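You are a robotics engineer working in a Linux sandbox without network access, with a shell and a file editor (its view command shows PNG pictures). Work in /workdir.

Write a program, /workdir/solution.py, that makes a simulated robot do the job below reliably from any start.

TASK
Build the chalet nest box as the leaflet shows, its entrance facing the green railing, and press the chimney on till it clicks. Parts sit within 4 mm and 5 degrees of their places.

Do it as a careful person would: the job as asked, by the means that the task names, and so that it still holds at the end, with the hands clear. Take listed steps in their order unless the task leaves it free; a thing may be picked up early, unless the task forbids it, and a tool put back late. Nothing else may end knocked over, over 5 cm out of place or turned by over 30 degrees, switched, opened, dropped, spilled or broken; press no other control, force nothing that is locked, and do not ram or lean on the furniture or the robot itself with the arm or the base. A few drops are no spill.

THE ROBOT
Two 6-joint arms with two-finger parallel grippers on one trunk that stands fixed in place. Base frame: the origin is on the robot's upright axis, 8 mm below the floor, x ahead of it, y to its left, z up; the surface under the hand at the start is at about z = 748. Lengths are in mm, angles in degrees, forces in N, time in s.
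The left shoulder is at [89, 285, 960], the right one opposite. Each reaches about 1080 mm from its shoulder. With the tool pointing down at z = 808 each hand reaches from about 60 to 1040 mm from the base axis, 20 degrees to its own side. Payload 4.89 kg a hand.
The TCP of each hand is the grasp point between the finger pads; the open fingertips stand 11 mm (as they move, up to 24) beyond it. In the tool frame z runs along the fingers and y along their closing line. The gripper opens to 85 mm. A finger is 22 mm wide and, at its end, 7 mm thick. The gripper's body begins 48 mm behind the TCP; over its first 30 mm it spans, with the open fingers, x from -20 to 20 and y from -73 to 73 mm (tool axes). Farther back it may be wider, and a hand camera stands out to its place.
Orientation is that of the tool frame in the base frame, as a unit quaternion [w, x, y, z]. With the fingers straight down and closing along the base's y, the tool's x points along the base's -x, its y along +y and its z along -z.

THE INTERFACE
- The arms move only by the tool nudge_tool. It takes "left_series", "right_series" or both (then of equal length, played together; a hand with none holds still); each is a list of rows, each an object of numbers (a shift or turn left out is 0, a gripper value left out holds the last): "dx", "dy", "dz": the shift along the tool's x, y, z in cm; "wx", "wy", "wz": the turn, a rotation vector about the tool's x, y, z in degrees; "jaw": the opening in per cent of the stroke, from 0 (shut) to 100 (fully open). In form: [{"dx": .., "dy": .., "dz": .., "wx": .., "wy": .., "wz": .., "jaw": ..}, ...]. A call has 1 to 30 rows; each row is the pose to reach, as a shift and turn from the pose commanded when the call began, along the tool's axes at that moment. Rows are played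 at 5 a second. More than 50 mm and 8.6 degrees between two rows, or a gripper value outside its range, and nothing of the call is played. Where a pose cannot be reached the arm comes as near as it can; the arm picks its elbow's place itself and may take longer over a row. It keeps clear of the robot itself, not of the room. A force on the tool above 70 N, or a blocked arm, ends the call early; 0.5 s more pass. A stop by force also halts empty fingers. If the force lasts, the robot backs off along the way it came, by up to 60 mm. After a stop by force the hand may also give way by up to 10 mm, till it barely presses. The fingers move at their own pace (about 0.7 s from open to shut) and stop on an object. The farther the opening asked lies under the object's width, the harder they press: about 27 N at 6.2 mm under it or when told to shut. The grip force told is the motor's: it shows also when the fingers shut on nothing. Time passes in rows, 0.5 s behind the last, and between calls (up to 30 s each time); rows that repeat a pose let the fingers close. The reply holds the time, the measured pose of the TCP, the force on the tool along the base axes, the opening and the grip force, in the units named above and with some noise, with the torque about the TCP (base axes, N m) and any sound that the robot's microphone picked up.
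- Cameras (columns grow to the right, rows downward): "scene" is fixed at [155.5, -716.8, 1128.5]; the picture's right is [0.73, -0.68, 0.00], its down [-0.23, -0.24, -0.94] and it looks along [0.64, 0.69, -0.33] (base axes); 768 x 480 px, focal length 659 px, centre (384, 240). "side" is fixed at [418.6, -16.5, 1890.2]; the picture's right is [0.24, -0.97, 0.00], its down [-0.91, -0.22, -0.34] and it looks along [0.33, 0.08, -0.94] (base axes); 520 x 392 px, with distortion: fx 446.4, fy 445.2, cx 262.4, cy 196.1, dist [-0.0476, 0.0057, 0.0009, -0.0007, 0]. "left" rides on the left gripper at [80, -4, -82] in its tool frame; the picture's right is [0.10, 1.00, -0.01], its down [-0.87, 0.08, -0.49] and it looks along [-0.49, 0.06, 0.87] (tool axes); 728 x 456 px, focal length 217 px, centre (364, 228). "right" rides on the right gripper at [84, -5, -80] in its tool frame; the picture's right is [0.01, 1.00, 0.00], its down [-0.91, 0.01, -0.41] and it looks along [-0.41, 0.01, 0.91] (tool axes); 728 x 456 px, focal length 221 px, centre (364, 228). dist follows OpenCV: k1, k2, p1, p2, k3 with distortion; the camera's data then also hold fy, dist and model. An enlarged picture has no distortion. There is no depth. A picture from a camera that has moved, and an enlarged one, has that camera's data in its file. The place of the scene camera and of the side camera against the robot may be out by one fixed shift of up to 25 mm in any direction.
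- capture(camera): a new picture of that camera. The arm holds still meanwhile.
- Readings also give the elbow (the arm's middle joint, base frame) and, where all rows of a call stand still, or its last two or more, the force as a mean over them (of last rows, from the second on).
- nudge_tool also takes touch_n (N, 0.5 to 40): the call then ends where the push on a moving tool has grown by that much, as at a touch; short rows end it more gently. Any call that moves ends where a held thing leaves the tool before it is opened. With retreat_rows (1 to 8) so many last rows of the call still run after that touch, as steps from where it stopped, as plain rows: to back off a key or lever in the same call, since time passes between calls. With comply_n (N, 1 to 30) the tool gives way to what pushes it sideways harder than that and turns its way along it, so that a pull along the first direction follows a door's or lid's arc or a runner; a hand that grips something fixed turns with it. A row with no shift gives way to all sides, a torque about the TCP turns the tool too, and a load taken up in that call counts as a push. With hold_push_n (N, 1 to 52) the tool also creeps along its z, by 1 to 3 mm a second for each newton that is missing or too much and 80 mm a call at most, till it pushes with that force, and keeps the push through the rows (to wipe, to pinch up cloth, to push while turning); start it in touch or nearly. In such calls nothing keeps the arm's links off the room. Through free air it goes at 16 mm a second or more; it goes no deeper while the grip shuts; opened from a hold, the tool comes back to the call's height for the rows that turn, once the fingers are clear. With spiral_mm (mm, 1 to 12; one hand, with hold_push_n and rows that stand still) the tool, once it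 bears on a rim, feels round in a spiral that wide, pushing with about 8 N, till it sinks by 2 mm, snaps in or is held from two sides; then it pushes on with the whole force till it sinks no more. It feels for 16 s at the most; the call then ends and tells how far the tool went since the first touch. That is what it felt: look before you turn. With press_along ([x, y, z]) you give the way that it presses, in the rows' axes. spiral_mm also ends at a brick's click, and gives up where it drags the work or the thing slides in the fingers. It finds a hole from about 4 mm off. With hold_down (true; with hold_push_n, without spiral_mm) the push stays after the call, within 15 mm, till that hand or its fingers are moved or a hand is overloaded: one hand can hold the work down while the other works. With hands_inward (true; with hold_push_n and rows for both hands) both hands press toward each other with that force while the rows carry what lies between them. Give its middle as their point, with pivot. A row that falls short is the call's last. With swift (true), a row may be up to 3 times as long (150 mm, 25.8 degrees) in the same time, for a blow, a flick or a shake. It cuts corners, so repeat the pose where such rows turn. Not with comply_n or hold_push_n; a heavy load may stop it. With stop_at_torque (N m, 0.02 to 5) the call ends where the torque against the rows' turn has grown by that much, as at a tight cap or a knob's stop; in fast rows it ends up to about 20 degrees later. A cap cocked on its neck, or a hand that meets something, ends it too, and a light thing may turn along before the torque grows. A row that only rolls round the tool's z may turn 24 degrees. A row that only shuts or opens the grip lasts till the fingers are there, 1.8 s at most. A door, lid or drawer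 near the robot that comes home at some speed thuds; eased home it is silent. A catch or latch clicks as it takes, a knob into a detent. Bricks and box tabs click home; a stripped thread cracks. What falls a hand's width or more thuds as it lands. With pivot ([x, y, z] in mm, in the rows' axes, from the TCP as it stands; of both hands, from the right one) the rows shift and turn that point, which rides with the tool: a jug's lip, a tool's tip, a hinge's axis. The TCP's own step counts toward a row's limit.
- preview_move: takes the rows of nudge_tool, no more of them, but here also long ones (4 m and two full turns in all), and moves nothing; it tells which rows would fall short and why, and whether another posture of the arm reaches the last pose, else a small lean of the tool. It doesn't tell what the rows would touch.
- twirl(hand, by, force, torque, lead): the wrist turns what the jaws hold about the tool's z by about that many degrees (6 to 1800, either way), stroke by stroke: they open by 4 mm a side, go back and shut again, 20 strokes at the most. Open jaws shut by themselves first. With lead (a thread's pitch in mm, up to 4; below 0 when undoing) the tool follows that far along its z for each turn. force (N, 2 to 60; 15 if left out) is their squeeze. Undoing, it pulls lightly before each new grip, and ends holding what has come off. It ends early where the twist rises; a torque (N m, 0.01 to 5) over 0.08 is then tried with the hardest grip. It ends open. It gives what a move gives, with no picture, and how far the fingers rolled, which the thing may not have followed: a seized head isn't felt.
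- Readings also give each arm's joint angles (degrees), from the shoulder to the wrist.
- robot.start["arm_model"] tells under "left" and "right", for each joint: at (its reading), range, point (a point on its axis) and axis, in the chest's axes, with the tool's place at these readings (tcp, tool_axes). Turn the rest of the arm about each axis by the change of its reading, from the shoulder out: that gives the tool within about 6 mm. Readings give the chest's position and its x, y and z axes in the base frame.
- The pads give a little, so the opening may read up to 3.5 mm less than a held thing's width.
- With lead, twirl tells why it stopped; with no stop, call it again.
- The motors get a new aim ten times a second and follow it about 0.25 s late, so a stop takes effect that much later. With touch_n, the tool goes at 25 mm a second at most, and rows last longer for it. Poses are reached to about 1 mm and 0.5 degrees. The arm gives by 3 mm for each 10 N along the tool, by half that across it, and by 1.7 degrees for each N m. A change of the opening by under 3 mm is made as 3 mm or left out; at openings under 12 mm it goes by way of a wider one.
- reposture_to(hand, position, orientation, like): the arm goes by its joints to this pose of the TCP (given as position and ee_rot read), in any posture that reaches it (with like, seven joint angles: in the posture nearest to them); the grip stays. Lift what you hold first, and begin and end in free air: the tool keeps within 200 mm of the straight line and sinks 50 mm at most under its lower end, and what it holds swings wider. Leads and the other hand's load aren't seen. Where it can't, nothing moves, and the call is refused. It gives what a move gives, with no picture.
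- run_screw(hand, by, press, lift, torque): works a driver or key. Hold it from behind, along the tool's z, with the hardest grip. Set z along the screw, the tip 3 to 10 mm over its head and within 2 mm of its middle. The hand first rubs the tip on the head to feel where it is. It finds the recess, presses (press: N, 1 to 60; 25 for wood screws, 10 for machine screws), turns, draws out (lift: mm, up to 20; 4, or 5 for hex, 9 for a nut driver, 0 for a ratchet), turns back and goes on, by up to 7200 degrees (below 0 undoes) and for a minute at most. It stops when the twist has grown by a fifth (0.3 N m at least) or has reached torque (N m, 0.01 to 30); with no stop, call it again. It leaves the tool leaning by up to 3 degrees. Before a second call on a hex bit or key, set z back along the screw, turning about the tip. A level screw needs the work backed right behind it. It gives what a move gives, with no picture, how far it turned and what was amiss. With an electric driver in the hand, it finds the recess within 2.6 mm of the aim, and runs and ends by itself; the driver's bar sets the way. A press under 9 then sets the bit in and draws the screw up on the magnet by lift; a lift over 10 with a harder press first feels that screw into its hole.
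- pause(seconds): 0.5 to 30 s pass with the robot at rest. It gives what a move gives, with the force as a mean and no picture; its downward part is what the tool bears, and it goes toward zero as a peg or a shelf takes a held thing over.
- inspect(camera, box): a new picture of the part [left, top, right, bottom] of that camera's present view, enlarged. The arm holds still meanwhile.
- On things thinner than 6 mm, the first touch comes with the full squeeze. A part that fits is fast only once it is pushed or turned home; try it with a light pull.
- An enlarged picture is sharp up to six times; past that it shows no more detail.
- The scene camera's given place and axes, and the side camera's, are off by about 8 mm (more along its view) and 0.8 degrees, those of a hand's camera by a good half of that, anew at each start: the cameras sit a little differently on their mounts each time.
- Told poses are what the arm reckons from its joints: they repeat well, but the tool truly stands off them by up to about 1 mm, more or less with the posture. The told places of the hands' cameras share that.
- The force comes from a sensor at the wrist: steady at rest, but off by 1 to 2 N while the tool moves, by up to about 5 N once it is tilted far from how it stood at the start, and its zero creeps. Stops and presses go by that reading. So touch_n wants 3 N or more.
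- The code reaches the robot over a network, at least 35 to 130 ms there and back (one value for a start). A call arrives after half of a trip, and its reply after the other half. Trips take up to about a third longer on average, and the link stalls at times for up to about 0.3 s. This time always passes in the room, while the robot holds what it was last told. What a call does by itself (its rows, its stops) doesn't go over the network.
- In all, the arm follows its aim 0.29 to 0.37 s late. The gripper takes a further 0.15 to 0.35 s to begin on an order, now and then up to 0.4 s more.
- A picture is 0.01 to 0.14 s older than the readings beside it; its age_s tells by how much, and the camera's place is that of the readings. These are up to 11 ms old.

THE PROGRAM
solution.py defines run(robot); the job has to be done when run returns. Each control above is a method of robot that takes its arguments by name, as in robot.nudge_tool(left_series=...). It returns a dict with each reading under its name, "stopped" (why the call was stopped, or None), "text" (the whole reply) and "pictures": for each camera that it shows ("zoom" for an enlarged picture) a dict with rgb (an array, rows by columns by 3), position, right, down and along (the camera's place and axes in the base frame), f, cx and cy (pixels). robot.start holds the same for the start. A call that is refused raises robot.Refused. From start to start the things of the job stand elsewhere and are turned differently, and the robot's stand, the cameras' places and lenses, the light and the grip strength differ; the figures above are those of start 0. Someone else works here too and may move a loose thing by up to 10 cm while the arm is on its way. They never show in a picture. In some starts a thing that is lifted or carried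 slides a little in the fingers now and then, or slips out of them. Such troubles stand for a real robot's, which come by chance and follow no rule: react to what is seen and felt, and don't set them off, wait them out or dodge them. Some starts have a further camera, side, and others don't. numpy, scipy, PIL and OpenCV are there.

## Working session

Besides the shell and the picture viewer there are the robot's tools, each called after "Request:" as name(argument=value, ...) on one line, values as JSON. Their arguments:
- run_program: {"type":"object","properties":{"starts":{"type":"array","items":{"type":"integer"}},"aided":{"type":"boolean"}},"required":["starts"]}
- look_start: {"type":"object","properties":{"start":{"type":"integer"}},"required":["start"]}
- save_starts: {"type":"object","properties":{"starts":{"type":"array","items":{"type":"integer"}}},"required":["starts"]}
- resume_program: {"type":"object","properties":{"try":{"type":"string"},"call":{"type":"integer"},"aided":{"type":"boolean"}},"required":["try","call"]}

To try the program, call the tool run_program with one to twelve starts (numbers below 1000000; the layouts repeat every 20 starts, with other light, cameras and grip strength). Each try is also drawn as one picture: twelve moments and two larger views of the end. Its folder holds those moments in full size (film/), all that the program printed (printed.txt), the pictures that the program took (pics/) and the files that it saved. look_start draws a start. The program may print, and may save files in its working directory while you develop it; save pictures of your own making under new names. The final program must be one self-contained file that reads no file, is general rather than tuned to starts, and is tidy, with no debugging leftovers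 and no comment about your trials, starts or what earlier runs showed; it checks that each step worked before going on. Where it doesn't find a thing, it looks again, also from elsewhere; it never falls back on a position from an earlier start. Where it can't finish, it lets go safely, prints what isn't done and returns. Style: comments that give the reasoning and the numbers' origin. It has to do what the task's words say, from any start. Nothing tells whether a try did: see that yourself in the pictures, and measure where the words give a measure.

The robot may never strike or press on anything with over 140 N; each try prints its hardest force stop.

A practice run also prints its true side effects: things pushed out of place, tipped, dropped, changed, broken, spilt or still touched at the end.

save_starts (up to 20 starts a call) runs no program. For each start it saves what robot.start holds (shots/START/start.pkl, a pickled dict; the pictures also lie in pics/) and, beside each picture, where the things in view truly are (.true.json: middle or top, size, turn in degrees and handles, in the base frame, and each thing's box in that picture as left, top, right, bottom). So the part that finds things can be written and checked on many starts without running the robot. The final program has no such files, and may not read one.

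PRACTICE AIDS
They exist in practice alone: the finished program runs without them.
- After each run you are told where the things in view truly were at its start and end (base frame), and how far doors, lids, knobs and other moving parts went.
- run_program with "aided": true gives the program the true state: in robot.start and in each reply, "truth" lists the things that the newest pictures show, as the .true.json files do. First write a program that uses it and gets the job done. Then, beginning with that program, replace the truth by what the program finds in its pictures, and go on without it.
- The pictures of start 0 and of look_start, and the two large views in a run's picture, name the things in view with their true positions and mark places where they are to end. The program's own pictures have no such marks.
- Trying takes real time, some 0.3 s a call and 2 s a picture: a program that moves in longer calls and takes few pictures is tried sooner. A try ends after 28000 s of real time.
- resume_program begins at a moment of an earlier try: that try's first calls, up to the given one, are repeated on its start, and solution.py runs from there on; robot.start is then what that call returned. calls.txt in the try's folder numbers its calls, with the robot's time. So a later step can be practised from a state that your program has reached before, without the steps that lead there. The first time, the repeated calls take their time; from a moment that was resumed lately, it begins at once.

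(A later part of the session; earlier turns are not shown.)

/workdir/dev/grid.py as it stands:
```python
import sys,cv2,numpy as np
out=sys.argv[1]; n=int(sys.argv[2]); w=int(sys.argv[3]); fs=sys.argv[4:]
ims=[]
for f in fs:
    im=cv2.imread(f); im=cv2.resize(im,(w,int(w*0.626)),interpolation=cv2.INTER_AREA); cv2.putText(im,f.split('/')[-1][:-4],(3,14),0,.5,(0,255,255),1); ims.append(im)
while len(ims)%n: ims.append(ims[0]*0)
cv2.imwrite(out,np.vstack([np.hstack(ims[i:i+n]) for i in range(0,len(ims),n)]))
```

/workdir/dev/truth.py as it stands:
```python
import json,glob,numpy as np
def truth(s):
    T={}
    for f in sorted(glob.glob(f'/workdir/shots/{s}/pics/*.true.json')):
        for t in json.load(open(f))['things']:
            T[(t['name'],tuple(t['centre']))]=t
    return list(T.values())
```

```bash
cd /workdir && cat src/20_kit.py src/30_vision.py
```

```text
# ======================================================================================
# The kit.  Its sizes were measured in rectified close pictures and are given for a kit whose
# long logs are 180 mm long; a kit is larger or smaller as a whole, by a factor that is
# measured at the start.  Each part has x along it, y across it and z up from its foot.
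# ======================================================================================

# A hue is (log red/green, log green/blue), less that of the grey table.  Each material has a
# sector of that plane: (least and most strength, least and most angle).  The sectors are wide,
# since light and paint vary; parts are told apart by their shape.
SECTORS = {"pale": (0.075, 0.50, 8, 112), "brown": (0.15, 1.00, 8, 82), "red": (0.24, 1.50, -30, 36),
           "green": (0.12, 1.00, 112, 195), "grey": (-1.0, 0.12, -400, 400)}
COLOURS = list(SECTORS)

DIM = dict(T=7.0, H=40.0, LL=90.0, LS=75.0, NL=68.0, NS=55.0, NW=7.8, ND=10.2, r=2.0,
           deck=26.0, fx0=-100.0, fx1=130.0, fy=95.0, fr=2.5, sill=20.0, rx0=118.5, rx1=125.5, ry=85.0, rz=53.0,
           ge=12.2, gt=59.5, gn=51.0, gr=1.0, hz=27.3, hr=19.0, rl=100.0, rh=32.0, rn=6.0, rr=1.0, tw=5.0, th=45.0,
           bl=100.0, bw=58.0, bt=8.0, br=0.5, al=85.0, a0=-13.0, a1=1.0, ah=22.0, ar=1.5, hy=22.0, hx=68.0, hd=4.0,
           cw=14.0, ch=33.0, kw=16.0, kh=37.0)


def make_kit(scale, D=DIM):
    from types import SimpleNamespace
    d = SimpleNamespace(**D)

    def bar(xs, ys, zs, colour, rounding=0.0, pose=np.eye(4)):
        return block(*(np.array(span) * scale for span in (xs, ys, zs)), colour, rounding, scaled(pose))

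    def scaled(pose):
        pose = pose.copy()
        pose[:3, 3] *= scale
        return pose

    def notched(half, notch, zs, colour, rounding, pose=np.eye(4)):
        spans = [(-half, -notch - d.NW), (-notch + d.NW, notch - d.NW), (notch + d.NW, half)]
        return [bar(span, thick, zs, colour, rounding, pose) for span in spans]

    def log(half, notch, colour):
        webs = [bar((x - d.NW, x + d.NW), thick, (d.ND, d.H - d.ND), colour, 0.3) for x in (-notch, notch)]
        return Shape(notched(half, notch, (0, d.H), colour, d.r) + webs)

    thick = (-d.T, d.T)
    floor = [bar((d.fx0, d.fx1), (-d.fy, d.fy), (2, d.deck), "brown", d.fr),
             bar((d.rx0, d.rx1), (-d.ry, d.ry), (d.rz - 4, d.rz), "green", 0.5)]
    for x in (-d.NL, d.NL):
        sill = shift(x, 0, d.deck) @ turn(z=90)
        floor += notched(d.LS, d.NS, (0, d.sill), "pale", d.r, sill)
        floor += [bar((y - d.NW, y + d.NW), thick, (0, d.sill - d.ND), "pale", 0.3, sill) for y in (-d.NS, d.NS)]
    floor += [bar((119, 123), (y - 4.5, y + 4.5), (d.deck, d.rz - 4), "green") for y in range(-80, 81, 20)]
    gable = notched(d.LS, d.NS, (0, d.ND), "pale", d.gr) + [bar((-d.NW, d.NW), thick, (d.ND, d.gn), "pale", 0.3)]
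    for way in (-1, 1):
        outline = np.array([(d.NW, d.ND), (d.LS, d.ND), (d.LS, d.ge), (d.NW, d.gt)]) * [way, 1]
        gable.append(Prism(outline * scale, np.array(thick) * scale, "pale", d.gr))
    rings = [(scaled(shift(0, way * d.T, d.hz) @ turn(x=-90 * way)), d.hr * scale, "pale") for way in (-1, 1)]
    ridge = notched(d.rl, d.NL, (0, d.rn), "green", d.rr) + [
        bar((-d.rl, d.rl), thick, (d.rn, d.rh), "green", d.rr), bar((-d.tw, d.tw), (-d.tw, d.tw), (d.rh, d.th), "brown", 1.5)]
    board = [bar((-d.bl, d.bl), (-d.bw, d.bw), (0, d.bt), "red", d.br), bar((-d.al, d.al), (d.a0, d.a1), (d.bt, d.ah), "brown", d.ar)]
    holes = [(scaled(shift(x, d.hy, d.bt)), d.hd * scale, "red") for x in (-d.hx, d.hx)]
    chimney = [bar((-d.cw, d.cw), (-d.cw, d.cw), (0, d.ch), "grey", 0.8), bar((-d.kw, d.kw), (-d.kw, d.kw), (d.ch, d.kh), "red", 0.8)]
    return {"floor": Shape(floor), "long log": log(d.LL, d.NL, "brown"), "short log": log(d.LS, d.NS, "pale"),
            "plain gable": Shape(gable), "entrance gable": Shape(gable, rings), "ridge beam": Shape(ridge),
            "roof board": Shape(board, holes), "chimney": Shape(chimney)}


def floor_shape(scale):
    return make_kit(scale)["floor"]


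def fingertip(gap):
    """How far the fingertips stand beyond the TCP: they swing on 57 mm links, 11 to 24 mm."""
    return np.sqrt(57.0 ** 2 - (gap / 2 - 6.0) ** 2) - 33.0


def gripper_shape(gap):
    """The gripper in the tool frame, as measured in a picture taken along its x."""
    inner, tip = gap / 2, fingertip(gap)
    prisms = [block((-37, 37), (-40, 40), (-200, -85)), block((-20, 20), (-30, 30), (-85, -48))]
    for way in (90, -90):
        finger = [(inner, tip), (inner + 7.5, tip), (inner + 12, tip - 36), (inner, tip - 36)]
        knuckle = [(inner, tip - 36), (inner + 12, tip - 36), (inner + 31, tip - 42), (68 + gap / 17, -68),
                   (60, -85), (min(inner, 6), -85), (min(inner, 6), -70)]
        prisms += [Prism(finger, (-11, 11), pose=turn(z=way)), Prism(knuckle, (-18, 18), pose=turn(z=way))]
    return Shape(prisms, visible=False)


# ======================================================================================
# Pictures, and the fitting of a shape's edges to the edges in them
# ======================================================================================


def hue_of(rgb):
    """Colour without brightness; the offset keeps the grain of dark pixels down."""
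    logs = np.log(np.asarray(rgb, np.float32) + 6.0)
    return np.stack([logs[..., 0] - logs[..., 1], logs[..., 1] - logs[..., 2]], -1)


class Camera:
    """What is learnt about one camera at this start."""

    def __init__(self):
        self.mount = np.eye(4)    # from the place it is told to have to its true place
        self.grey = {}            # the table's hue, in plain and in enlarged pictures


class Picture:
    def __init__(self, data, camera, enlarged, screens=()):
        self.camera, self.enlarged = camera, enlarged
        self.screens = list(screens)    # the robot's own hands, as they stood
        self.rgb = cv2.GaussianBlur(np.asarray(data["rgb"], np.float32), (0, 0), 0.7)
        self.size = np.array(self.rgb.shape[1::-1])
        self.focal = data["f"]
        self.centre = np.array([data["cx"], data["cy"]]) - 0.5    # pixel 0 spans 0 to 1
        axes = np.array([data["right"], data["down"], data["along"]]).T
        self.told = pose_of(data["position"], Rotation.from_matrix(axes))

    @property
    def pose(self):
        return self.told @ self.camera.mount

    @property
    def eye(self):
        return self.pose[:3, 3]

    def project(self, points):
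        local = apply(inverse(self.pose), points)
        depth = np.maximum(local[..., 2], 1.0)
        return self.centre + self.focal * local[..., :2] / depth[..., None], depth

    def frames(self, points, border=3):
        pixels, depth = self.project(points)
        return (depth > 20) & (pixels > border).all(-1) & (pixels < self.size - 1 - border).all(-1)

    def shows(self, points, others=()):
        seen, eye = self.frames(points), self.eye
        for body in self.screens + list(others):
            if seen.any():
                seen[seen] = ~body.hides(eye, points[seen])
        return seen

    def sample(self, pixels):
        """The colours at a two-dimensional array of pixels."""
        return cv2.remap(self.rgb, pixels.astype(np.float32), None, cv2.INTER_LINEAR,
                         borderMode=cv2.BORDER_REPLICATE)

    def likeness(self, rgb, colour):
        """How well colours suit a material (its number in COLOURS), from 0 to 1."""
        least, most, first, last = np.moveaxis(np.array(list(SECTORS.values()), np.float32)[colour], -1, 0)
        hue = hue_of(rgb) - self.camera.grey[self.enlarged]
        strength = np.hypot(hue[..., 0], hue[..., 1])
        angle = (np.degrees(np.arctan2(hue[..., 1], hue[..., 0])) + 90) % 360 - 90
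        fits = (ramp(strength - least, 0.05) * ramp(most - strength, 0.05)
                * ramp(angle - first, 12) * ramp(last - angle, 12))
        # In strong light the tops of pale parts burn out and lose their hue.
        return np.maximum(fits, ramp(rgb[..., 1] - 238, 10) * (colour == COLOURS.index("pale")))


def ramp(value, width):
    """A soft step at 0."""
    return np.clip(value / width + 0.5, 0, 1)


class Edges:
    """For each visible edge point of a body, the picture's edges on a line across it."""

    # Brightness and two colour differences: shadows change the first alone, so it counts less.
    CHANNELS = np.array([[1 / 3, 1 / 3, 1 / 3], [1.5, -1.5, 0], [0, 1.5, -1.5]], np.float32)

    def __init__(self, picture, body, others, reach):
        shape, rotation = body.shape, body.pose[:3, :3]
        index, points, outward, outline = shape.contour(apply(inverse(body.pose), picture.eye))
        points = apply(body.pose, points)
        seen = picture.shows(points, others)
        self.count = int(seen.sum())
        self.index, self.points, self.outline = index[seen], points[seen], outline[seen]
        if not self.count:
            return
        self.outward = outward[seen] @ rotation.T
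        self.pixels = picture.project(self.points)[0]
        along = unit(picture.project(self.points + shape.tangent[self.index] @ rotation.T)[0] - self.pixels)
        step = picture.project(self.points + self.outward)[0] - self.pixels
        step -= along * dot(step, along)[:, None]
        self.per_mm = np.linalg.norm(step, axis=1)
        self.across = unit(step)
        self.half = int(np.clip(reach * np.median(self.per_mm), 3, 90)) + 3
        line = np.arange(-self.half, self.half + 1)
        pixels = self.pixels[:, None] + line[None, :, None] * self.across[:, None]
        rgb = sum(picture.sample(pixels + side * along[:, None]) for side in (-1.2, 0, 1.2)) / 3
        slope = np.linalg.norm(np.gradient(rgb @ self.CHANNELS.T, axis=1), axis=2)

        # An edge is a peak of the slope, placed between pixels by a parabola.  It counts by its
        # contrast, and by how well the colour just inside it suits the part.
        before, after = np.roll(slope, 1, 1), np.roll(slope, -1, 1)
        contrast = slope / (rgb.mean(2) + 30)
        peak = (slope > before) & (slope >= after) & (np.abs(line) < self.half - 1)
        inside = picture.likeness(np.roll(rgb, 2, 1), shape.edge_colour[self.index][:, None])
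        self.merit = peak * contrast ** 2 / (contrast ** 2 + 0.04 ** 2) * (0.1 + 0.9 * inside)
        place = line + 0.5 * (after - before) / np.maximum(2 * slope - before - after, 1e-6)
        best = np.argsort(-self.merit, axis=1)[:, :6]
        self.peak_merit = np.take_along_axis(self.merit, best, 1)
        self.peak_offset = np.take_along_axis(place * peak, best, 1) / self.per_mm[:, None]

    def rates(self, frame):
        """How each edge point moves outward (mm) per mm and degree of a motion in that frame."""
        lever = np.radians(np.cross(self.points - frame[:3, 3], self.outward))
        return np.hstack([self.outward @ frame[:3, :3], lever @ frame[:3, :3]])

    def match(self, expected, tolerance):
        """The offset (mm) of the best edge near each expected offset, and how good it is."""
        spread = np.hypot(tolerance, 0.7 / self.per_mm)[:, None]
        merit = self.peak_merit * np.exp(-0.5 * ((self.peak_offset - np.reshape(expected, (-1, 1))) / spread) ** 2)
        best = merit.argmax(1)[:, None]
        return np.take_along_axis(self.peak_offset, best, 1)[:, 0], np.take_along_axis(merit, best, 1)[:, 0]

    def weights(self, merit):
        """1 / variance.  Where a crease shows depends on the light, so outlines count more."""
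        return merit / (np.where(self.outline, 0.4, 0.9) ** 2 + (0.6 / self.per_mm) ** 2)

    def votes(self, offsets, tolerance):
        """The summed merit of the edges near each row of offsets (trials x points, mm)."""
        blur = max(tolerance * np.median(self.per_mm), 0.8)
        soft = cv2.GaussianBlur(self.merit.astype(np.float32), (2 * int(3 * blur) + 1, 1), blur)
        soft = np.minimum(soft * blur * 2.5, 1) * np.where(self.outline, 1, 0.4)[:, None].astype(np.float32)
        soft[:, [0, -1]] = 0
        column = np.clip(offsets * self.per_mm.astype(np.float32) + self.half + 0.5, 0, 2 * self.half)
        return soft[np.arange(self.count), column.astype(np.int32)].sum(1)


def settle(edges, rates, doubt, start, drift, tolerances):
    """Robust least squares for parameters that move the edges at the given rates.

    `doubt` is each parameter's standard deviation before the pictures, `drift` how far it has
    already been taken from that first guess.
    """
    answer, firmness = np.array(start, float), 1 / np.square(doubt)
    for tolerance in tolerances:
        matrix, pull = np.diag(firmness), -firmness * drift
        for found, rate in zip(edges, rates):
            offset, merit = found.match(rate @ answer, tolerance)
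            weighted = rate.T * found.weights(merit)
            matrix, pull = matrix + weighted @ rate, pull + weighted @ offset
        answer = np.linalg.solve(matrix, pull)
    return answer


def best_trial(edges, rates, spans, steps, tolerance):
    """The best parameters on a grid, which a nearby wrong edge cannot trap."""
    trials = lattice(*[np.arange(-int(span / step), int(span / step) + 1) * step
                       for span, step in zip(spans, steps)]).astype(np.float32)
    score = sum(found.votes(trials @ rate.T.astype(np.float32), tolerance) for found, rate in zip(edges, rates))
    return trials[np.argmax(score * (1 - 0.01 * np.square(trials / spans).sum(1)))]


# Standard deviations (mm, degrees) along and about x, y, z before a fit.
ON_TABLE = np.array([10, 10, 0.05, 0.01, 0.01, 10])
FREE = np.array([10, 10, 10, 10, 10, 10.0])


def edges_in(pictures, body, others, reach):
    found = [Edges(picture, body, others, reach) for picture in pictures]
    return [edges for edges in found if edges.count >= 6]


def fit(body, pictures, others, doubt, search=None, frame=None):
    """The body, moved so that its edges lie on those in the pictures.

    `search` is how far each of the six motions is tried on a grid first.  They are taken in
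    `frame`, which is otherwise level, at the body's middle and headed along it.
    """
    if frame is None:
        frame = shift(*body.middle) @ turn(z=heading(body.pose[:3, 0]))
    drift = np.zeros(6)
    rounds = [(2.5, (1.2, 0.9, 0.7, 0.5)), (1.5, (0.5, 0.4, 0.4))]
    if search is not None:
        search = np.array(search, float)
        tried = np.flatnonzero(search)
        lever = np.repeat([1, np.radians(0.7 * body.shape.radius)], 3)[tried]
        # The grid is as fine as about 4000 trials allow.
        step = max(1.0, (np.prod(2 * search[tried] * lever) / 4000) ** (1 / len(tried)))
        rounds.insert(0, (np.linalg.norm(search[tried] * lever), (step, step, 0.7 * step)))
    for reach, tolerances in rounds:
        edges = edges_in(pictures, body, others, reach)
        if not edges:
            break
        rates, start = [found.rates(frame) for found in edges], np.zeros(6)
        if search is not None:
            start[tried] = best_trial(edges, [rate[:, tried] for rate in rates], search[tried],
                                      step / lever, 0.6 * step)
            search = None
        change = settle(edges, rates, doubt, start, drift, tolerances)
        drift += change
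        body = body.at(frame @ motion(change) @ inverse(frame) @ body.pose)
        frame = frame @ motion(change)
    return body


def colour_support(body, pictures, others):
    """The share of the body's visible surface that has its colour, and how many points tell."""
    shape, votes = body.shape, [np.zeros(0)]
    normals = shape.skin_normal @ body.pose[:3, :3].T
    points = apply(body.pose, shape.skin) + normals
    for picture in pictures:
        seen = dot(normals, unit(picture.eye - points)) > 0.25
        seen[seen] = picture.shows(points[seen], [body] + list(others))
        if seen.any():
            rgb = picture.sample(picture.project((points - normals)[seen])[0][None])[0]
            votes.append(picture.likeness(rgb, shape.skin_colour[seen]))
    votes = np.concatenate(votes)
    return votes.sum() / max(len(votes), 1), len(votes)


def support(body, pictures, others):
    """How well the pictures bear the body out, by its outline and its colour: 0 to 1."""
    edges = edges_in(pictures, body, others, 1.5)
    merits = np.concatenate([np.zeros(3)] + [found.match(0, 0.5)[1][found.outline] for found in edges])
    return merits.mean() * colour_support(body, pictures, others)[0]


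def best_pictures(pictures, body, count):
    """Those that show the most of the body, and largest."""
    points = apply(body.pose, body.shape.skin[::3])

    def worth(picture):
        return picture.shows(points).mean() ** 2 * picture.focal ** 0.5 / np.linalg.norm(picture.eye - body.middle)

    return sorted(pictures, key=worth)[-count:]
```

```bash
cd /workdir && cat src/40_search.py dev/data.py dev/t_det.py dev/collect.py
```

```text
# ======================================================================================
# Finding things whose place is not known
# ======================================================================================

# The searched stretch of the base frame covers all that the arms can reach ahead of them.
MAP_CORNER, MAP_CELLS, CELL = np.array([100.0, -950.0]), (650, 1000), 2.0
LAYER = 10.0


def from_above(picture, image, height):
    """An image of the picture's size, laid on the map as if all of it lay at that height."""
    lens = np.array([[picture.focal, 0, picture.centre[0]], [0, picture.focal, picture.centre[1]], [0, 0, 1]])
    cells = np.array([[0, CELL, MAP_CORNER[0]], [CELL, 0, MAP_CORNER[1]], [0, 0, height], [0, 0, 1]])
    return cv2.warpPerspective(image, lens @ inverse(picture.pose)[:3] @ cells, MAP_CELLS[::-1],
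                               flags=cv2.INTER_LINEAR | cv2.WARP_INVERSE_MAP)


def open_view(picture, level, others=()):
    """1 at the pixels that look down on the table, at 25 degrees or more, past the fingers."""
    columns, rows = picture.size // 8
    pixels = lattice(np.arange(rows), np.arange(columns))[:, ::-1] * 8 + 3.5
    rays = unit(np.c_[(pixels - picture.centre) / picture.focal, np.ones(len(pixels))]) @ picture.pose[:3, :3].T
    free = rays[:, 2] < -np.sin(np.radians(25))
    free[free] = picture.shows(picture.eye + rays[free] * (level - picture.eye[2]) / rays[free, 2:], others)
    return cv2.resize(free.reshape(rows, columns).astype(np.float32), tuple(picture.size.tolist())) ** 4


class Occupancy:
    """Where wood, red and green may be, in layers over the table.

    A cell is empty if a picture shows bare table through it.  A part of another colour in
    front of it tells nothing.
    """

    FAMILY = np.array([0, 0, 1, 2, -1])    # by COLOURS: both woods are one, grey cannot be told

    def __init__(self, pictures, level, others=(), layers=6):
        self.level = level
        sums = np.zeros((layers, *MAP_CELLS, 4), np.float32)
        for picture in pictures:
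            pale, brown, red, green = np.moveaxis(picture.likeness(picture.rgb[:, :, None], np.arange(4)), 2, 0)
            wood = np.maximum(pale, brown)
            image = np.dstack([wood, red, green, 1 - np.max([wood, red, green], 0)])
            image = (image * open_view(picture, level, others)[..., None]).astype(np.float32)
            for layer in range(layers):
                sums[layer] += from_above(picture, image, level + (layer + 0.5) * LAYER)
        for layer in sums:
            against = 3 * layer[..., 3:] + 0.1 * layer.sum(2, keepdims=True) + 0.05
            layer /= layer + against
        self.cells = sums[..., :3]

    def at(self, spots, offsets, family):
        """The cells at map spots (n x 2) plus offsets (m x 3, mm; z from the table): n x m."""
        layers = len(self.cells)
        layer = np.clip(offsets[:, 2] // LAYER, 0, layers - 1).astype(int)
        cell = np.clip(spots[:, None] + np.rint(offsets[:, :2] / CELL).astype(int), 0, np.array(MAP_CELLS) - 1)
        return self.cells[layer, cell[..., 0], cell[..., 1], family]

    def candidates(self, shape, rest, count, allowed=None, slack=4.0):
        """Poses at which the shape, resting so, is filled and has air round it; best first."""
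        family = self.FAMILY[shape.skin_colour]
        points, normals = apply(rest, shape.skin), shape.skin_normal @ rest[:3, :3].T
        inner, outer = points - 0.7 * slack * normals, points + slack * normals
        inside = np.flatnonzero(family >= 0)
        around = (family >= 0) & (shape.distance(apply(inverse(rest), outer)) > 0.7 * slack)
        # Each side and each colour counts alike, however small: the ends tell long from short.
        sides = [np.flatnonzero(around & (normals[:, axis] * way > 0.55)) for axis in (0, 1) for way in (-1, 1)]
        sides = [side[::len(side) // 8 + 1] for side in sides if len(side)]
        fills = [inside[family[inside] == one] for one in np.unique(family[inside])]
        fills = [fill[::len(fill) // 30 + 1] for fill in fills if len(fill) > 5]
        main = max(fills, key=len)
        core = main[np.argsort(np.linalg.norm(inner[main, :2], axis=1))[[0, -1, -2, -3]]]
        stride = int(slack // 3)
        spots = lattice(*[np.arange(0, n, stride) for n in MAP_CELLS]).astype(int)
        spots = spots[self.at(spots, inner[core[:1]] * UP, family[core[:1]])[:, 0] > 0.3]
        if allowed is not None:
            spots = spots[allowed(MAP_CORNER + spots * CELL)]
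        found = [np.zeros((0, 4))]
        for yaw in range(0, 360, 3):
            filled, empty = apply(turn(z=yaw), inner), apply(turn(z=yaw), outer)
            likely = spots[self.at(spots, filled[core], family[core]).mean(1) > 0.4]
            score = (np.mean([self.at(likely, filled[fill], family[fill]).mean(1) for fill in fills], 0)
                     - np.mean([self.at(likely, empty[side], family[side]).mean(1) for side in sides], 0))
            found.append(np.c_[score, MAP_CORNER + likely * CELL, np.full(len(likely), yaw)][score > 0.22])
        found, poses = np.vstack(found), []
        while len(found) and len(poses) < count:
            _, x, y, yaw = found[found[:, 0].argmax()]
            frame = shift(x, y, self.level) @ turn(z=yaw)
            poses.append(frame @ rest)
            apart = np.abs((found[:, 1:3] - [x, y]) @ frame[:2, :2])
            found = found[(apart > [25, 12]).any(1) | (np.abs(wrapped(2 * (found[:, 3] - yaw))) > 40)]
        return poses


def resting(shape, lean=np.eye(4), height=0.0):
    """The shape's pose when it is turned so, with its middle over the origin and its foot at z = height."""
    middle, foot = apply(lean, shape.middle), apply(lean, shape.corners)[:, 2].min()
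    return shift(-middle[0], -middle[1], height - foot) @ lean


def overlap(first, second):
    """Whether two bodies claim the same room."""
    if np.linalg.norm(first.middle - second.middle) > first.shape.radius + second.shape.radius:
        return False
    return any((a.distance(apply(b.pose, b.shape.skin - 3 * b.shape.skin_normal)) < 0).mean() > 0.08
               for a, b in ((first, second), (second, first)))


def table_hue(pictures):
    """The commonest hue among the pixels that are neither dark nor strongly coloured."""
    rgb = np.vstack([picture.rgb[:picture.size[1] * 2 // 3:4, ::4].reshape(-1, 3) for picture in pictures])
    hues = hue_of(rgb[(rgb[:, 1] > 60) & (rgb.max(1) < 245)])
    grey = np.array([0.03, 0.07], np.float32)    # the table is a slightly warm grey
    for radius in (0.2, 0.12, 0.08, 0.05, 0.05):
        grey = np.median(hues[np.linalg.norm(hues - grey, axis=1) < radius], 0)
    return grey


def calibrate(pictures, floor, scale):
    """Fit the cameras' mounts, the kit's size and the floor's pose to close views of the floor.

    The views differ in heading and lean, which tells a camera's error from the floor's place.
    At first the errors are larger than the gaps between edges, so each view is matched alone.
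    Returns the floor and the scale; the mounts are set in the cameras.
    """
    cameras = list({id(picture.camera): picture.camera for picture in pictures}.values())
    doubt = np.r_[20, 20, 20, 0.01, 0.01, 10, 0.1, np.tile([6, 6, 8, 0.6, 0.6, 0.6], len(cameras))]
    drift = np.zeros(len(doubt))
    for reach in (22, 8, 3, 2):
        edges, rates = [], []
        matrix, pull = np.diag(doubt ** -2.0), -drift / doubt ** 2
        for picture in pictures:
            found = Edges(picture, floor, [], reach)
            if found.count < 30:
                continue
            rate = np.zeros((found.count, len(doubt)))
            rate[:, :6] = found.rates(floor.pose)
            rate[:, 6] = dot(found.points - floor.pose[:3, 3], found.outward)
            first = 7 + 6 * cameras.index(picture.camera)
            rate[:, first:first + 6] = -found.rates(picture.pose)
            edges.append(found)
            rates.append(rate)
            own, spans = rate[:, [0, 1, 5, 6]], reach * np.array([0.9, 0.9, 0.2, 0.005])
            alone = best_trial([found], [own], spans, spans / [8.1, 8.1, 2.1, 3.1], reach / 14)
            alone = settle([found], [own], spans, alone, 0 * alone, reach / np.array([10, 14, 20]))
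            offset, merit = found.match(own @ alone, max(reach / 20, 0.5))
            weighted = rate.T * found.weights(merit)
            matrix, pull = matrix + weighted @ rate, pull + weighted @ offset
        change = settle(edges, rates, doubt, np.linalg.solve(matrix, pull), drift, (1, 0.7, 0.5, 0.4))
        drift += change
        scale *= 1 + change[6]
        floor = Body("floor", floor_shape(scale), floor.pose @ motion(change[:6]))
        for number, camera in enumerate(cameras):
            camera.mount = camera.mount @ motion(change[7 + 6 * number:])
    return floor, scale


# The furniture, measured in the pictures: half the table top's depth and width; a wall stands
# 18 mm beyond its left end, and the balcony's rail, 300 mm higher, 45 mm beyond its far edge.
TABLE_HALF = np.array([394.0, 639.0])
WALL_Y, RAIL_X, RAIL_Z = 657.0, 439.0, 305.0


def find_table(pictures, level):
    """The pose of the table top's middle, x away from the robot: the best-edged rectangle."""
    slopes, seen = np.zeros((2, *MAP_CELLS, 3), np.float32), np.zeros(MAP_CELLS, np.float32)
    for picture in pictures:
        logs = cv2.GaussianBlur(from_above(picture, np.log(picture.rgb + 20), level), (0, 0), 2)
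        valid = cv2.erode(from_above(picture, open_view(picture, level), level), np.ones((13, 13)))
        seen += valid
        # Slopes of what is not at this height lie elsewhere in each picture, and average out.
        slopes += np.array(np.gradient(logs, axis=(0, 1))) * valid[..., None]
    slopes /= seen[..., None] + 1
    middle = np.array(MAP_CELLS) / 2
    half_x, half_y = (TABLE_HALF / CELL).astype(int)
    best = (-1, None)
    for yaw in np.arange(-30, 30.1, 0.75):
        axes = turn(z=yaw)[:2, :2]
        warp = cv2.getRotationMatrix2D(tuple(middle[::-1]), -yaw, 1)
        along_x, along_y = (cv2.warpAffine(np.minimum(np.abs(np.tensordot(axis.astype(np.float32), slopes, 1)).sum(2), 0.08),
                                           warp, MAP_CELLS[::-1]) for axis in axes.T)
        long_sides = np.pad(cv2.blur(along_x, (2 * half_y, 1), borderType=cv2.BORDER_CONSTANT), ((half_x, half_x), (0, 0)))
        ends = np.pad(cv2.blur(along_y, (1, 2 * half_x), borderType=cv2.BORDER_CONSTANT), ((0, 0), (half_y, half_y)))
        score = (np.sqrt(np.abs([long_sides[:-2 * half_x], long_sides[2 * half_x:],
                                 ends[:, :-2 * half_y], ends[:, 2 * half_y:]]))).sum(0)
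        if score.max() > best[0]:
            cell = middle + axes @ (np.unravel_index(score.argmax(), score.shape) - middle)
            best = (score.max(), shift(*(MAP_CORNER + cell * CELL), level) @ turn(z=yaw))
    return best[1]


import sys; sys.path.insert(0,'/workdir/dev')
import json,glob,os
from sol import *
import sol
from truth import truth
def raw(f):
    d=json.load(open(f[:-4]+'.json')); d['rgb']=cv2.imread(f)[...,::-1].copy(); return d
def true_bodies(T,kit,s):
    B=[]
    for t in T:
        n=t['name']; yaw=t['yaw']+(-90 if n in('nest box floor',) else 90 if n=='roof board' else 0); n=n.replace('nest box ','')
        sh=kit[n]; B.append(Body(n,sh,shift(*t['centre'][:2],t['foot_top_z'][0])@turn(z=yaw)@shift(-sh.middle[0],0,0)))
    return B
def true_scale(T):
    N={'nest box floor':[190,230],'long log':[180],'short log':[150],'ridge beam':[200]}
    return np.mean([t['size'][i]/v for t in {t['name']:t for t in T}.values() if t['name'] in N for i,v in enumerate(N[t['name']])])
def draw(p,B,k=1,hues=None):
    im=cv2.resize(np.clip(p.rgb[...,::-1],0,255).astype(np.uint8),None,fx=k,fy=k,interpolation=cv2.INTER_CUBIC)
    for b in B:
        i,pts,o,ol=b.shape.contour(apply(inverse(b.pose),p.eye)); pts=apply(b.pose,pts); s=p.shows(pts,[c for c in B if c is not b])
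        for uv,l in zip(p.project(pts[s])[0],ol[s]): cv2.circle(im,tuple(((uv+.5)*k*16-8).astype(int).tolist()),12,(255,255,0) if l else (255,0,255),-1,cv2.LINE_AA,4)
    for g in p.screens:
        for pr in g.shape.prisms:
            uv,d=p.project(apply(g.pose,pr.corners))
            if d.min()>5: cv2.polylines(im,[cv2.convexHull((uv*k).astype(np.int32))],True,(0,200,0))
    return im
RUNS=['runs/004_start19']+sorted(glob.glob('runs/005_start*'))
def load_run(d):
    n=int(d.split('start')[1]); cams={h:Camera() for h in HANDS}; P=[]
    st={}
    for h in HANDS:
        import pickle
        p=Picture(raw(f'{d}/pics/000_{h}.png'),cams[h],False); pos=pickle.load(open(f'shots/{n%20}/start.pkl','rb'))[h+'_position']
        if n>19: pos=p.told[:3,3]+[82,4,-82]
        st[h]=inverse(p.told)@shift(*pos)@turn(y=180)
    g=gripper_shape(85); nz=0
    for f in sorted(glob.glob(d+'/pics/*.png')):
        b=os.path.basename(f)[:-4]; i,c=b.split('_')
        if i=='000' or c=='scene': continue
        z=c=='zoom'
        if z: c=HANDS[nz//5]; nz+=1
        p=Picture(raw(f),cams[c],z); p.screens=[Body('hand',g,p.told@st[c],4)]; p.hand=c; p.name=b; P.append(p)
    return n,cams,P
def load_cal(d):
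    import pickle
    n,cams,P=load_run(d); c=pickle.load(open('dev/cal0.pkl','rb'))[d]
    for h in HANDS: cams[h].mount=c['mount'][h]; cams[h].grey=c['grey'][h]
    return n,cams,P
from data import *
import time,pickle
ref=pickle.load(open('dev/cal0.pkl','rb')); out={}
for d in RUNS[int(sys.argv[1])::int(sys.argv[2])]:
    n,cams,P=load_run(d); T=truth(n%20); s=true_scale(T); TB=true_bodies(T,make_kit(s),s); t0=time.time()
    for h,c in cams.items():
        for z in(False,True): c.grey[z]=table_hue([p for p in P if p.hand==h and p.enlarged==z][:(5 if z else 2)])
    ge=max(np.abs(c.grey[z]-ref[d]['grey'][h][z]).max() for h,c in cams.items() for z in(0,1))
    fs=floor_shape(1.0); C=Occupancy(P[:4],742).candidates(fs,resting(fs),3,slack=12)
    e0=[as_six(inverse(TB[0].pose)@c)[[0,1,5]].round().tolist() for c in C]; t1=time.time()
    fl,sc=calibrate(P[14:],Body('floor',fs,C[0]),1.0); t2=time.time()
    print(n,'grey err %.2f'%ge,e0,'->',as_six(inverse(TB[0].pose)@fl.pose).round(1)[[0,1,2,5]],round(sc/s,4),'sup %.2f'%support(fl,P[14:],[]),[as_six(inverse(ref[d]['mount'][h])@c.mount).round(1)[:3].tolist() for h,c in cams.items()],'%.1f %.1f'%(t1-t0,t2-t1),flush=True)
import time, numpy as np
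from scipy.spatial.transform import Rotation as Rot
def rz(a): return Rot.from_euler('z',a,degrees=True).as_matrix()
def rx(a): return Rot.from_euler('x',a,degrees=True).as_matrix()
def ry(a): return Rot.from_euler('y',a,degrees=True).as_matrix()
def down(yaw): return rz(yaw)@np.diag([1.,-1,-1])   # tool x points along yaw
class B:
    def __init__(s,robot): s.r=robot; s.last=robot.start
    def pose(s,h):
        q=s.last[h+'_ee_rot']; return np.array(s.last[h+'_position'],float),Rot.from_quat(list(q[1:])+[q[0]]).as_matrix()
    def rows(s,h,p,R,jaw=None,step=45,ang=8,hold=0):
        p0,R0=s.pose(h); d=R0.T@(np.array(p)-p0); w=Rot.from_matrix(R0.T@R).as_rotvec(degrees=True)
        n=max(1,int(np.ceil(max(np.linalg.norm(d)/step,np.linalg.norm(w)/ang))))
        rows=[]
        for i in list(range(1,n+1))+[n]*hold:
            r=dict(zip(['dx','dy','dz','wx','wy','wz'],map(float,np.r_[d/10,w]*i/n)))
            if jaw is not None: r['jaw']=jaw/0.85
            rows.append(r)
        return rows
    def go(s,h,p,R,jaw=None,step=45,ang=8,hold=0,**k):
        while True:
            rows=s.rows(h,p,R,jaw,step,ang,hold); t=time.time(); t0=s.last['t']
            s.last=s.r.nudge_tool(**{h+'_series':rows[:30]},**k)
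            p1,R1=s.pose(h)
            print(h,len(rows),'real %.1f sim %.1f'%(time.time()-t,s.last['t']-t0),'err',(p1-p).round(2),Rot.from_matrix(R1@R.T).as_rotvec(degrees=True).round(2),s.last['stopped'],s.last[h+'_force'],s.last[h+'_finger_gap'],s.last[h+'_grasp_force'])
            if len(rows)<=30 or s.last['stopped']: return s.last
    def zoom(s,cam,pic,X,k):
        d=np.array(X)-pic['position']; z=d@pic['along']; u=pic['cx']+pic['f']*(d@pic['right'])/z; v=pic['cy']+pic['f']*(d@pic['down'])/z
        H,W=pic['rgb'].shape[:2]; w=W/k/2; h=H/k/2; u=np.clip(u,w,W-w); v=np.clip(v,h,H-h)
        return s.r.inspect(camera=cam,box=[int(u-w),int(v-h),int(u+w),int(v+h)])
    def cap(s,cam):
        t=time.time(); r=s.r.capture(camera=cam); print('cap %.1f'%(time.time()-t),list(r.keys()) if not hasattr(s,'c') else ''); s.c=1; return r['pictures'][cam]
def split(R):
    z=-R[:,2]; ax=np.cross([0,0,1.],z); s=np.linalg.norm(ax); t=ax/max(s,1e-9)*np.arctan2(s,z[2])
    x=Rot.from_rotvec(-t).apply(R[:,0]); return t,np.degrees(np.arctan2(x[1],x[0]))%360
class C(B):
    def __init__(s,robot):
        B.__init__(s,robot); s.cmd={h:s.pose(h) for h in('left','right')}
    def mv(s,goals,jaw=None,step=45,ang=8,hold=0,pr=False,**k):
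        n=1; I={}
        for h,(p,R) in goals.items():
            p0,R0=s.cmd[h]; t0,y0=split(R0); t1,y1=split(R); I[h]=(p0,np.array(p,float),t0,t1,y0,y1)
            n=max(n,int(np.ceil(max(np.linalg.norm(p-p0)/step,(abs(y1-y0)+np.degrees(np.linalg.norm(t1-t0)))/ang))))
        fr=list(np.arange(1,n+1)/n)+[1]*hold
        for c in range(0,len(fr),20):
            a={}
            for h,(p0,p1,t0,t1,y0,y1) in I.items():
                pc,Rc=s.cmd[h]; rows=[]
                for f in fr[c:c+20]:
                    p=p0+(p1-p0)*f; R=Rot.from_rotvec(t0+(t1-t0)*f).as_matrix()@down(y0+(y1-y0)*f)
                    r=dict(zip(['dx','dy','dz','wx','wy','wz'],map(float,np.r_[Rc.T@(p-pc)/10,Rot.from_matrix(Rc.T@R).as_rotvec(degrees=True)])))
                    if jaw is not None: r['jaw']=jaw/.85
                    rows.append(r)
                a[h+'_series']=rows; s.cmd[h]=(p,R)
            s.last=s.r.nudge_tool(**a,**k)
        for h in goals:
            p1,R1=s.pose(h); p,R=s.cmd[h]
            if pr or s.last['stopped']: print(h,n,'t',s.last['t'],'err',(p1-p).round(2),Rot.from_matrix(R1@R.T).as_rotvec(degrees=True).round(2),s.last['stopped'],s.last[h+'_force'],s.last[h+'_finger_gap'],[l for l in s.last['text'].split('\n') if not l.startswith(('left_','right_','chest','t:','left joints','right joints'))])
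def run(robot):
    b=C(robot)
    F=np.array([t for t in robot.start['truth'] if 'floor' in t['name']][0]['centre']); F[2]=0
    def both():
        for h in('left','right'): robot.capture(camera=h)
    L=b.cmd['left'][0]; R=b.cmd['right'][0]
    b.mv({'left':([L[0],L[1],1090],down(180)),'right':([R[0],R[1],1090],down(180))}); both()
    b.mv({'left':([700,L[1],1090],down(90)),'right':([700,R[1],1090],down(270))}); both()
    for dx,dy,yaw,tilt in [(60,300,90,15),(-60,300,150,15),(60,260,180,10),(40,220,270,5),(-80,230,220,10)]:
        b.mv({'left':(F+[dx,dy,1040],down(yaw)@ry(tilt)),'right':(F+[dx,-dy,1040],down(360-yaw)@ry(tilt))}); both()
    for h,sg in(('left',1),('right',-1)):
        o='right' if sg>0 else 'left'
        b.mv({o:(np.array([450,F[1]-sg*300,1060]),down(180))})
        for yaw,tilt in [(180,0),(90,-25),(90,15),(180,-30),(270,10)]:
            Rr=down(180+sg*(yaw-180))@ry(tilt); X=F+[0,0,775]; c=X-Rr[:,2]*310+Rr[:,0]*40; p=c-Rr@np.array([82,-4,-81.])
            b.mv({h:(p,Rr)}); robot.inspect(camera=h,box=[182,46,546,274])
    b.mv({'right':(np.array([450,F[1]-300,1060]),down(180))})
    robot.capture(camera='scene')
    import json; json.dump(robot.start['truth'],open('truth.json','w'))
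```

```bash
cd /workdir && cat dev/sfm.py dev/cal0.py dev/truth.py dev/reach.py dev/build.sh; ls runs/005_start6/pics runs/003_start0/pics | head -120 | grep png | tr '\n' ' '
```

```text
# quick hand-camera calibration from feature matches, for measuring the kit
import cv2,json,glob,numpy as np,pickle
from scipy.spatial.transform import Rotation as Rot
from scipy.optimize import least_squares
def load(f):
    d=json.load(open(f[:-4]+'.json')); d['rgb']=cv2.imread(f)[...,::-1].copy()
    T=np.eye(4); T[:3,:3]=Rot.from_matrix(np.array([d['right'],d['down'],d['along']]).T).as_matrix(); T[:3,3]=d['position']; d['T']=T; return d
def X(v):
    T=np.eye(4); T[:3,:3]=Rot.from_rotvec(v[3:6],degrees=True).as_matrix(); T[:3,3]=v[:3]; return T
if __name__=='__main__':
    fs=sorted(f for f in glob.glob('runs/003_start0/pics/*.png') if ('right' in f or 'zoom' in f) and '000' not in f[-15:] and int(f.split('/')[-1][:3])<58)
    P=[load(f) for f in fs]; sift=cv2.SIFT_create(contrastThreshold=0.015)
    for p in P:
        g=cv2.cvtColor(p['rgb'],cv2.COLOR_RGB2GRAY); k,d=sift.detectAndCompute(g,None); uv=np.array([a.pt for a in k])+0.5-0.25
        p['r']=np.c_[(uv-[p['cx'],p['cy']])/p['f'],np.ones(len(uv))]; p['r']/=np.linalg.norm(p['r'],axis=1)[:,None]; p['d']=d
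    M=[]
    for i in range(len(P)):
        for j in range(i):
            if np.linalg.norm(P[i]['T'][:3,3]-P[j]['T'][:3,3])<40: continue
            m=[a for a,b in cv2.BFMatcher().knnMatch(P[i]['d'],P[j]['d'],k=2) if a.distance<0.7*b.distance]
            if m: M.append((i,j,P[i]['r'][[a.queryIdx for a in m]],P[j]['r'][[a.trainIdx for a in m]]))
    def res(v):
        o=[]
        for i,j,a,b in M:
            A=P[i]['T']@X(v);B=P[j]['T']@X(v); t=A[:3,3]-B[:3,3]; n=np.cross(t,a@A[:3,:3].T); n/=np.linalg.norm(n,axis=1)[:,None]; o.append((n*(b@B[:3,:3].T)).sum(1)*300)
        return np.concatenate(o)
    v=np.zeros(6)
    for fs_ in [4,1,.4]:
        v=least_squares(res,v,loss='cauchy',f_scale=fs_).x; r=res(v); print(v.round(2),len(r),(abs(r)<.5).mean())
    np.save('dev/c0.npy',v)
from data import *
import pickle
sol.likeness=lambda h,w: np.ones(h.shape[:-1])
H=np.array(list(HUES.values())); out={}
for d in RUNS:
    n,cams,P=load_run(d); T=truth(n%20); s=true_scale(T); kit=make_kit(s); B=true_bodies(T,kit,s)
    for c in cams.values(): c.grey={True:0,False:0}
    for h,c in cams.items():
        for it,reach in enumerate([20,8,3]):
            E=[];R=[];M=np.eye(6)*1e-3;V=np.zeros(6)
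            for p in P:
                if p.hand!=h: continue
                e=[Edges(p,b,[o for o in B if o is not b] if it else [],reach,H) for b in B]; e=[x for x in e if x.count>5]; r=[-x.rates(p.pose) for x in e]; E+=e;R+=r
                if it==0:
                    x=best_trial(e,[q[:,:2] for q in r],np.array([20,20]),[2,2],2); x=settle(e,r,np.array([20,20,10,1,1,1.]),np.r_[x,0,0,0,0],np.zeros(6),[3,2,1.5,1])
                    for a,q in zip(e,r):
                        o,m=a.match(q@x,1); w=q.T*a.weights(m); M+=w@q; V+=w@o
            x=np.linalg.solve(M,V) if it==0 else settle(E,R,np.array([20,20,20,3,3,3.]),np.zeros(6),np.zeros(6),[reach/4,reach/4,reach/6,reach/8,reach/8])
            c.mount=c.mount@motion(x)
    hu={}
    for h,c in cams.items():
        for z in(False,True):
            Q=[p for p in P if p.hand==h and p.enlarged==z]; G=np.c_[lattice(np.arange(-200,100,10),np.arange(-450,450,10))+B[0].middle[:2],np.full(2700,B[0].pose[2,3])]
            c.grey[z]=np.median(np.vstack([hue_of(p.sample(p.project(G[p.shows(G,B)])[0][None]))[0] for p in Q]),0)
            acc={}
            for p in Q:
                for b in B:
                    pts=apply(b.pose,b.shape.skin+.5*b.shape.skin_normal); nr=b.shape.skin_normal@b.pose[:3,:3].T; m=(dot(nr,unit(p.eye-pts))>.3)&p.shows(pts,[o for o in B if o is not b]+[Body('',b.shape,b.pose,0)])
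                    if not m.any(): continue
                    rgb=p.sample(p.project(pts[m])[0][None])[0]
                    for col,v,up,r in zip(b.shape.skin_colour[m],p.hue(rgb),nr[m,2],rgb): acc.setdefault((('gable' if 'gable' in b.kind else 'sill' if b.kind=='floor' and col==0 else 'cap' if b.kind=='chimney' and col==4 else COLOURS[col]),up>.5),[]).append(np.r_[v,r.max()])
            hu[h,z]={k:np.array(v) for k,v in acc.items()}
    print(n,round(s,3),[as_six(c.mount).round(1).tolist() for c in cams.values()],[np.round(list(c.grey.values()),2).astype(float).round(2).tolist() for c in cams.values()],flush=True)
    out[d]=dict(mount={h:c.mount for h,c in cams.items()},grey={h:c.grey for h,c in cams.items()},hu=hu)
pickle.dump(out,open('dev/cal0.pkl','wb'))
import json,glob,numpy as np
def truth(s):
    T={}
    for f in sorted(glob.glob(f'/workdir/shots/{s}/pics/*.true.json')):
        for t in json.load(open(f))['things']:
            T[(t['name'],tuple(t['centre']))]=t
    return list(T.values())
from truth import *
from mini import *
import pickle
def rho(h,p,R):
    sg=1 if h=='left' else -1
    W=np.array(p)-242*R[:,2]-[60,420*sg,960]; r=np.hypot(*W[:2]); az=np.arctan2(W[1],W[0])+sg*np.arcsin(134/r); n=np.array([-np.sin(az),np.cos(az),0])
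    a=np.cross(R[:,2],n); a/=np.linalg.norm(a); K=W-100*a; K-=n*(K@n); return np.linalg.norm(K)
for s in range(20):
    T=truth(s); o=[]
    d=pickle.load(open(f'shots/{s}/start.pkl','rb'))
    for t in T:
        if 'floor' in t['name']:
            F=np.array(t['centre']); fl=[]
            for sg in (1,-1):
                u=rz(t['yaw'])@[sg,0,0]; nrm=u*np.sin(.61)+[0,0,np.cos(.61)]; R=np.c_[nrm,nrm,-nrm]
                fl.append([int(rho(h,F+u*75+[0,0,170],R)) for h in('left','right')])
            continue
        yaw=t['yaw']+(90 if 'roof' in t['name'] else 0); p=t['centre'][:2]+[t['foot_top_z'][0]+38]
        f=lambda a:min(rho(h,p,down(yaw)@ry(b)) for h in('left','right') for b in(a,-a))
        if f(0)>800: o.append((t['name'],[int(f(a)) for a in(0,10,20,30,40)]))
    print(s,fl,o,d['arm_model']['left']['point'][0],d['chest position'])
cd /workdir; cat src/*.py > dev/sol.py
000_left.png 000_right.png 000_scene.png 000_side.png 003_right.png 004_zoom.png 006_right.png 007_zoom.png 010_right.png 011_zoom.png 013_right.png 014_zoom.png 017_right.png 018_zoom.png 020_right.png 021_zoom.png 024_right.png 025_zoom.png 027_right.png 028_zoom.png 031_right.png 032_zoom.png 034_right.png 035_zoom.png 038_right.png 039_zoom.png 041_right.png 042_zoom.png 044_right.png 045_zoom.png 048_right.png 049_zoom.png 051_right.png 052_zoom.png 055_right.png 057_right.png 059_right.png 062_right.png 063_zoom.png 000_left.png 000_right.png 000_scene.png 000_side.png 002_left.png 003_right.png 005_left.png 006_right.png 009_left.png 010_right.png 012_left.png 013_right.png 015_left.png 016_right.png 019_left.png 020_right.png 022_left.png 023_right.png 027_zoom.png 
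```

View /workdir/start0/pics/000_scene.png

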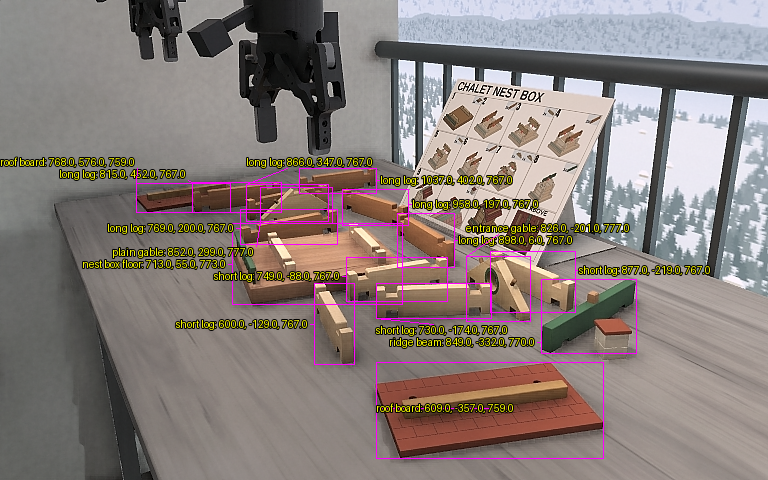

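```bash
cd /workdir && python dev/grid.py v/a.png 3 600 $(ls runs/005_start6/pics/*.png | grep -v 000_ | head -12)
```

```text
(no output)
```

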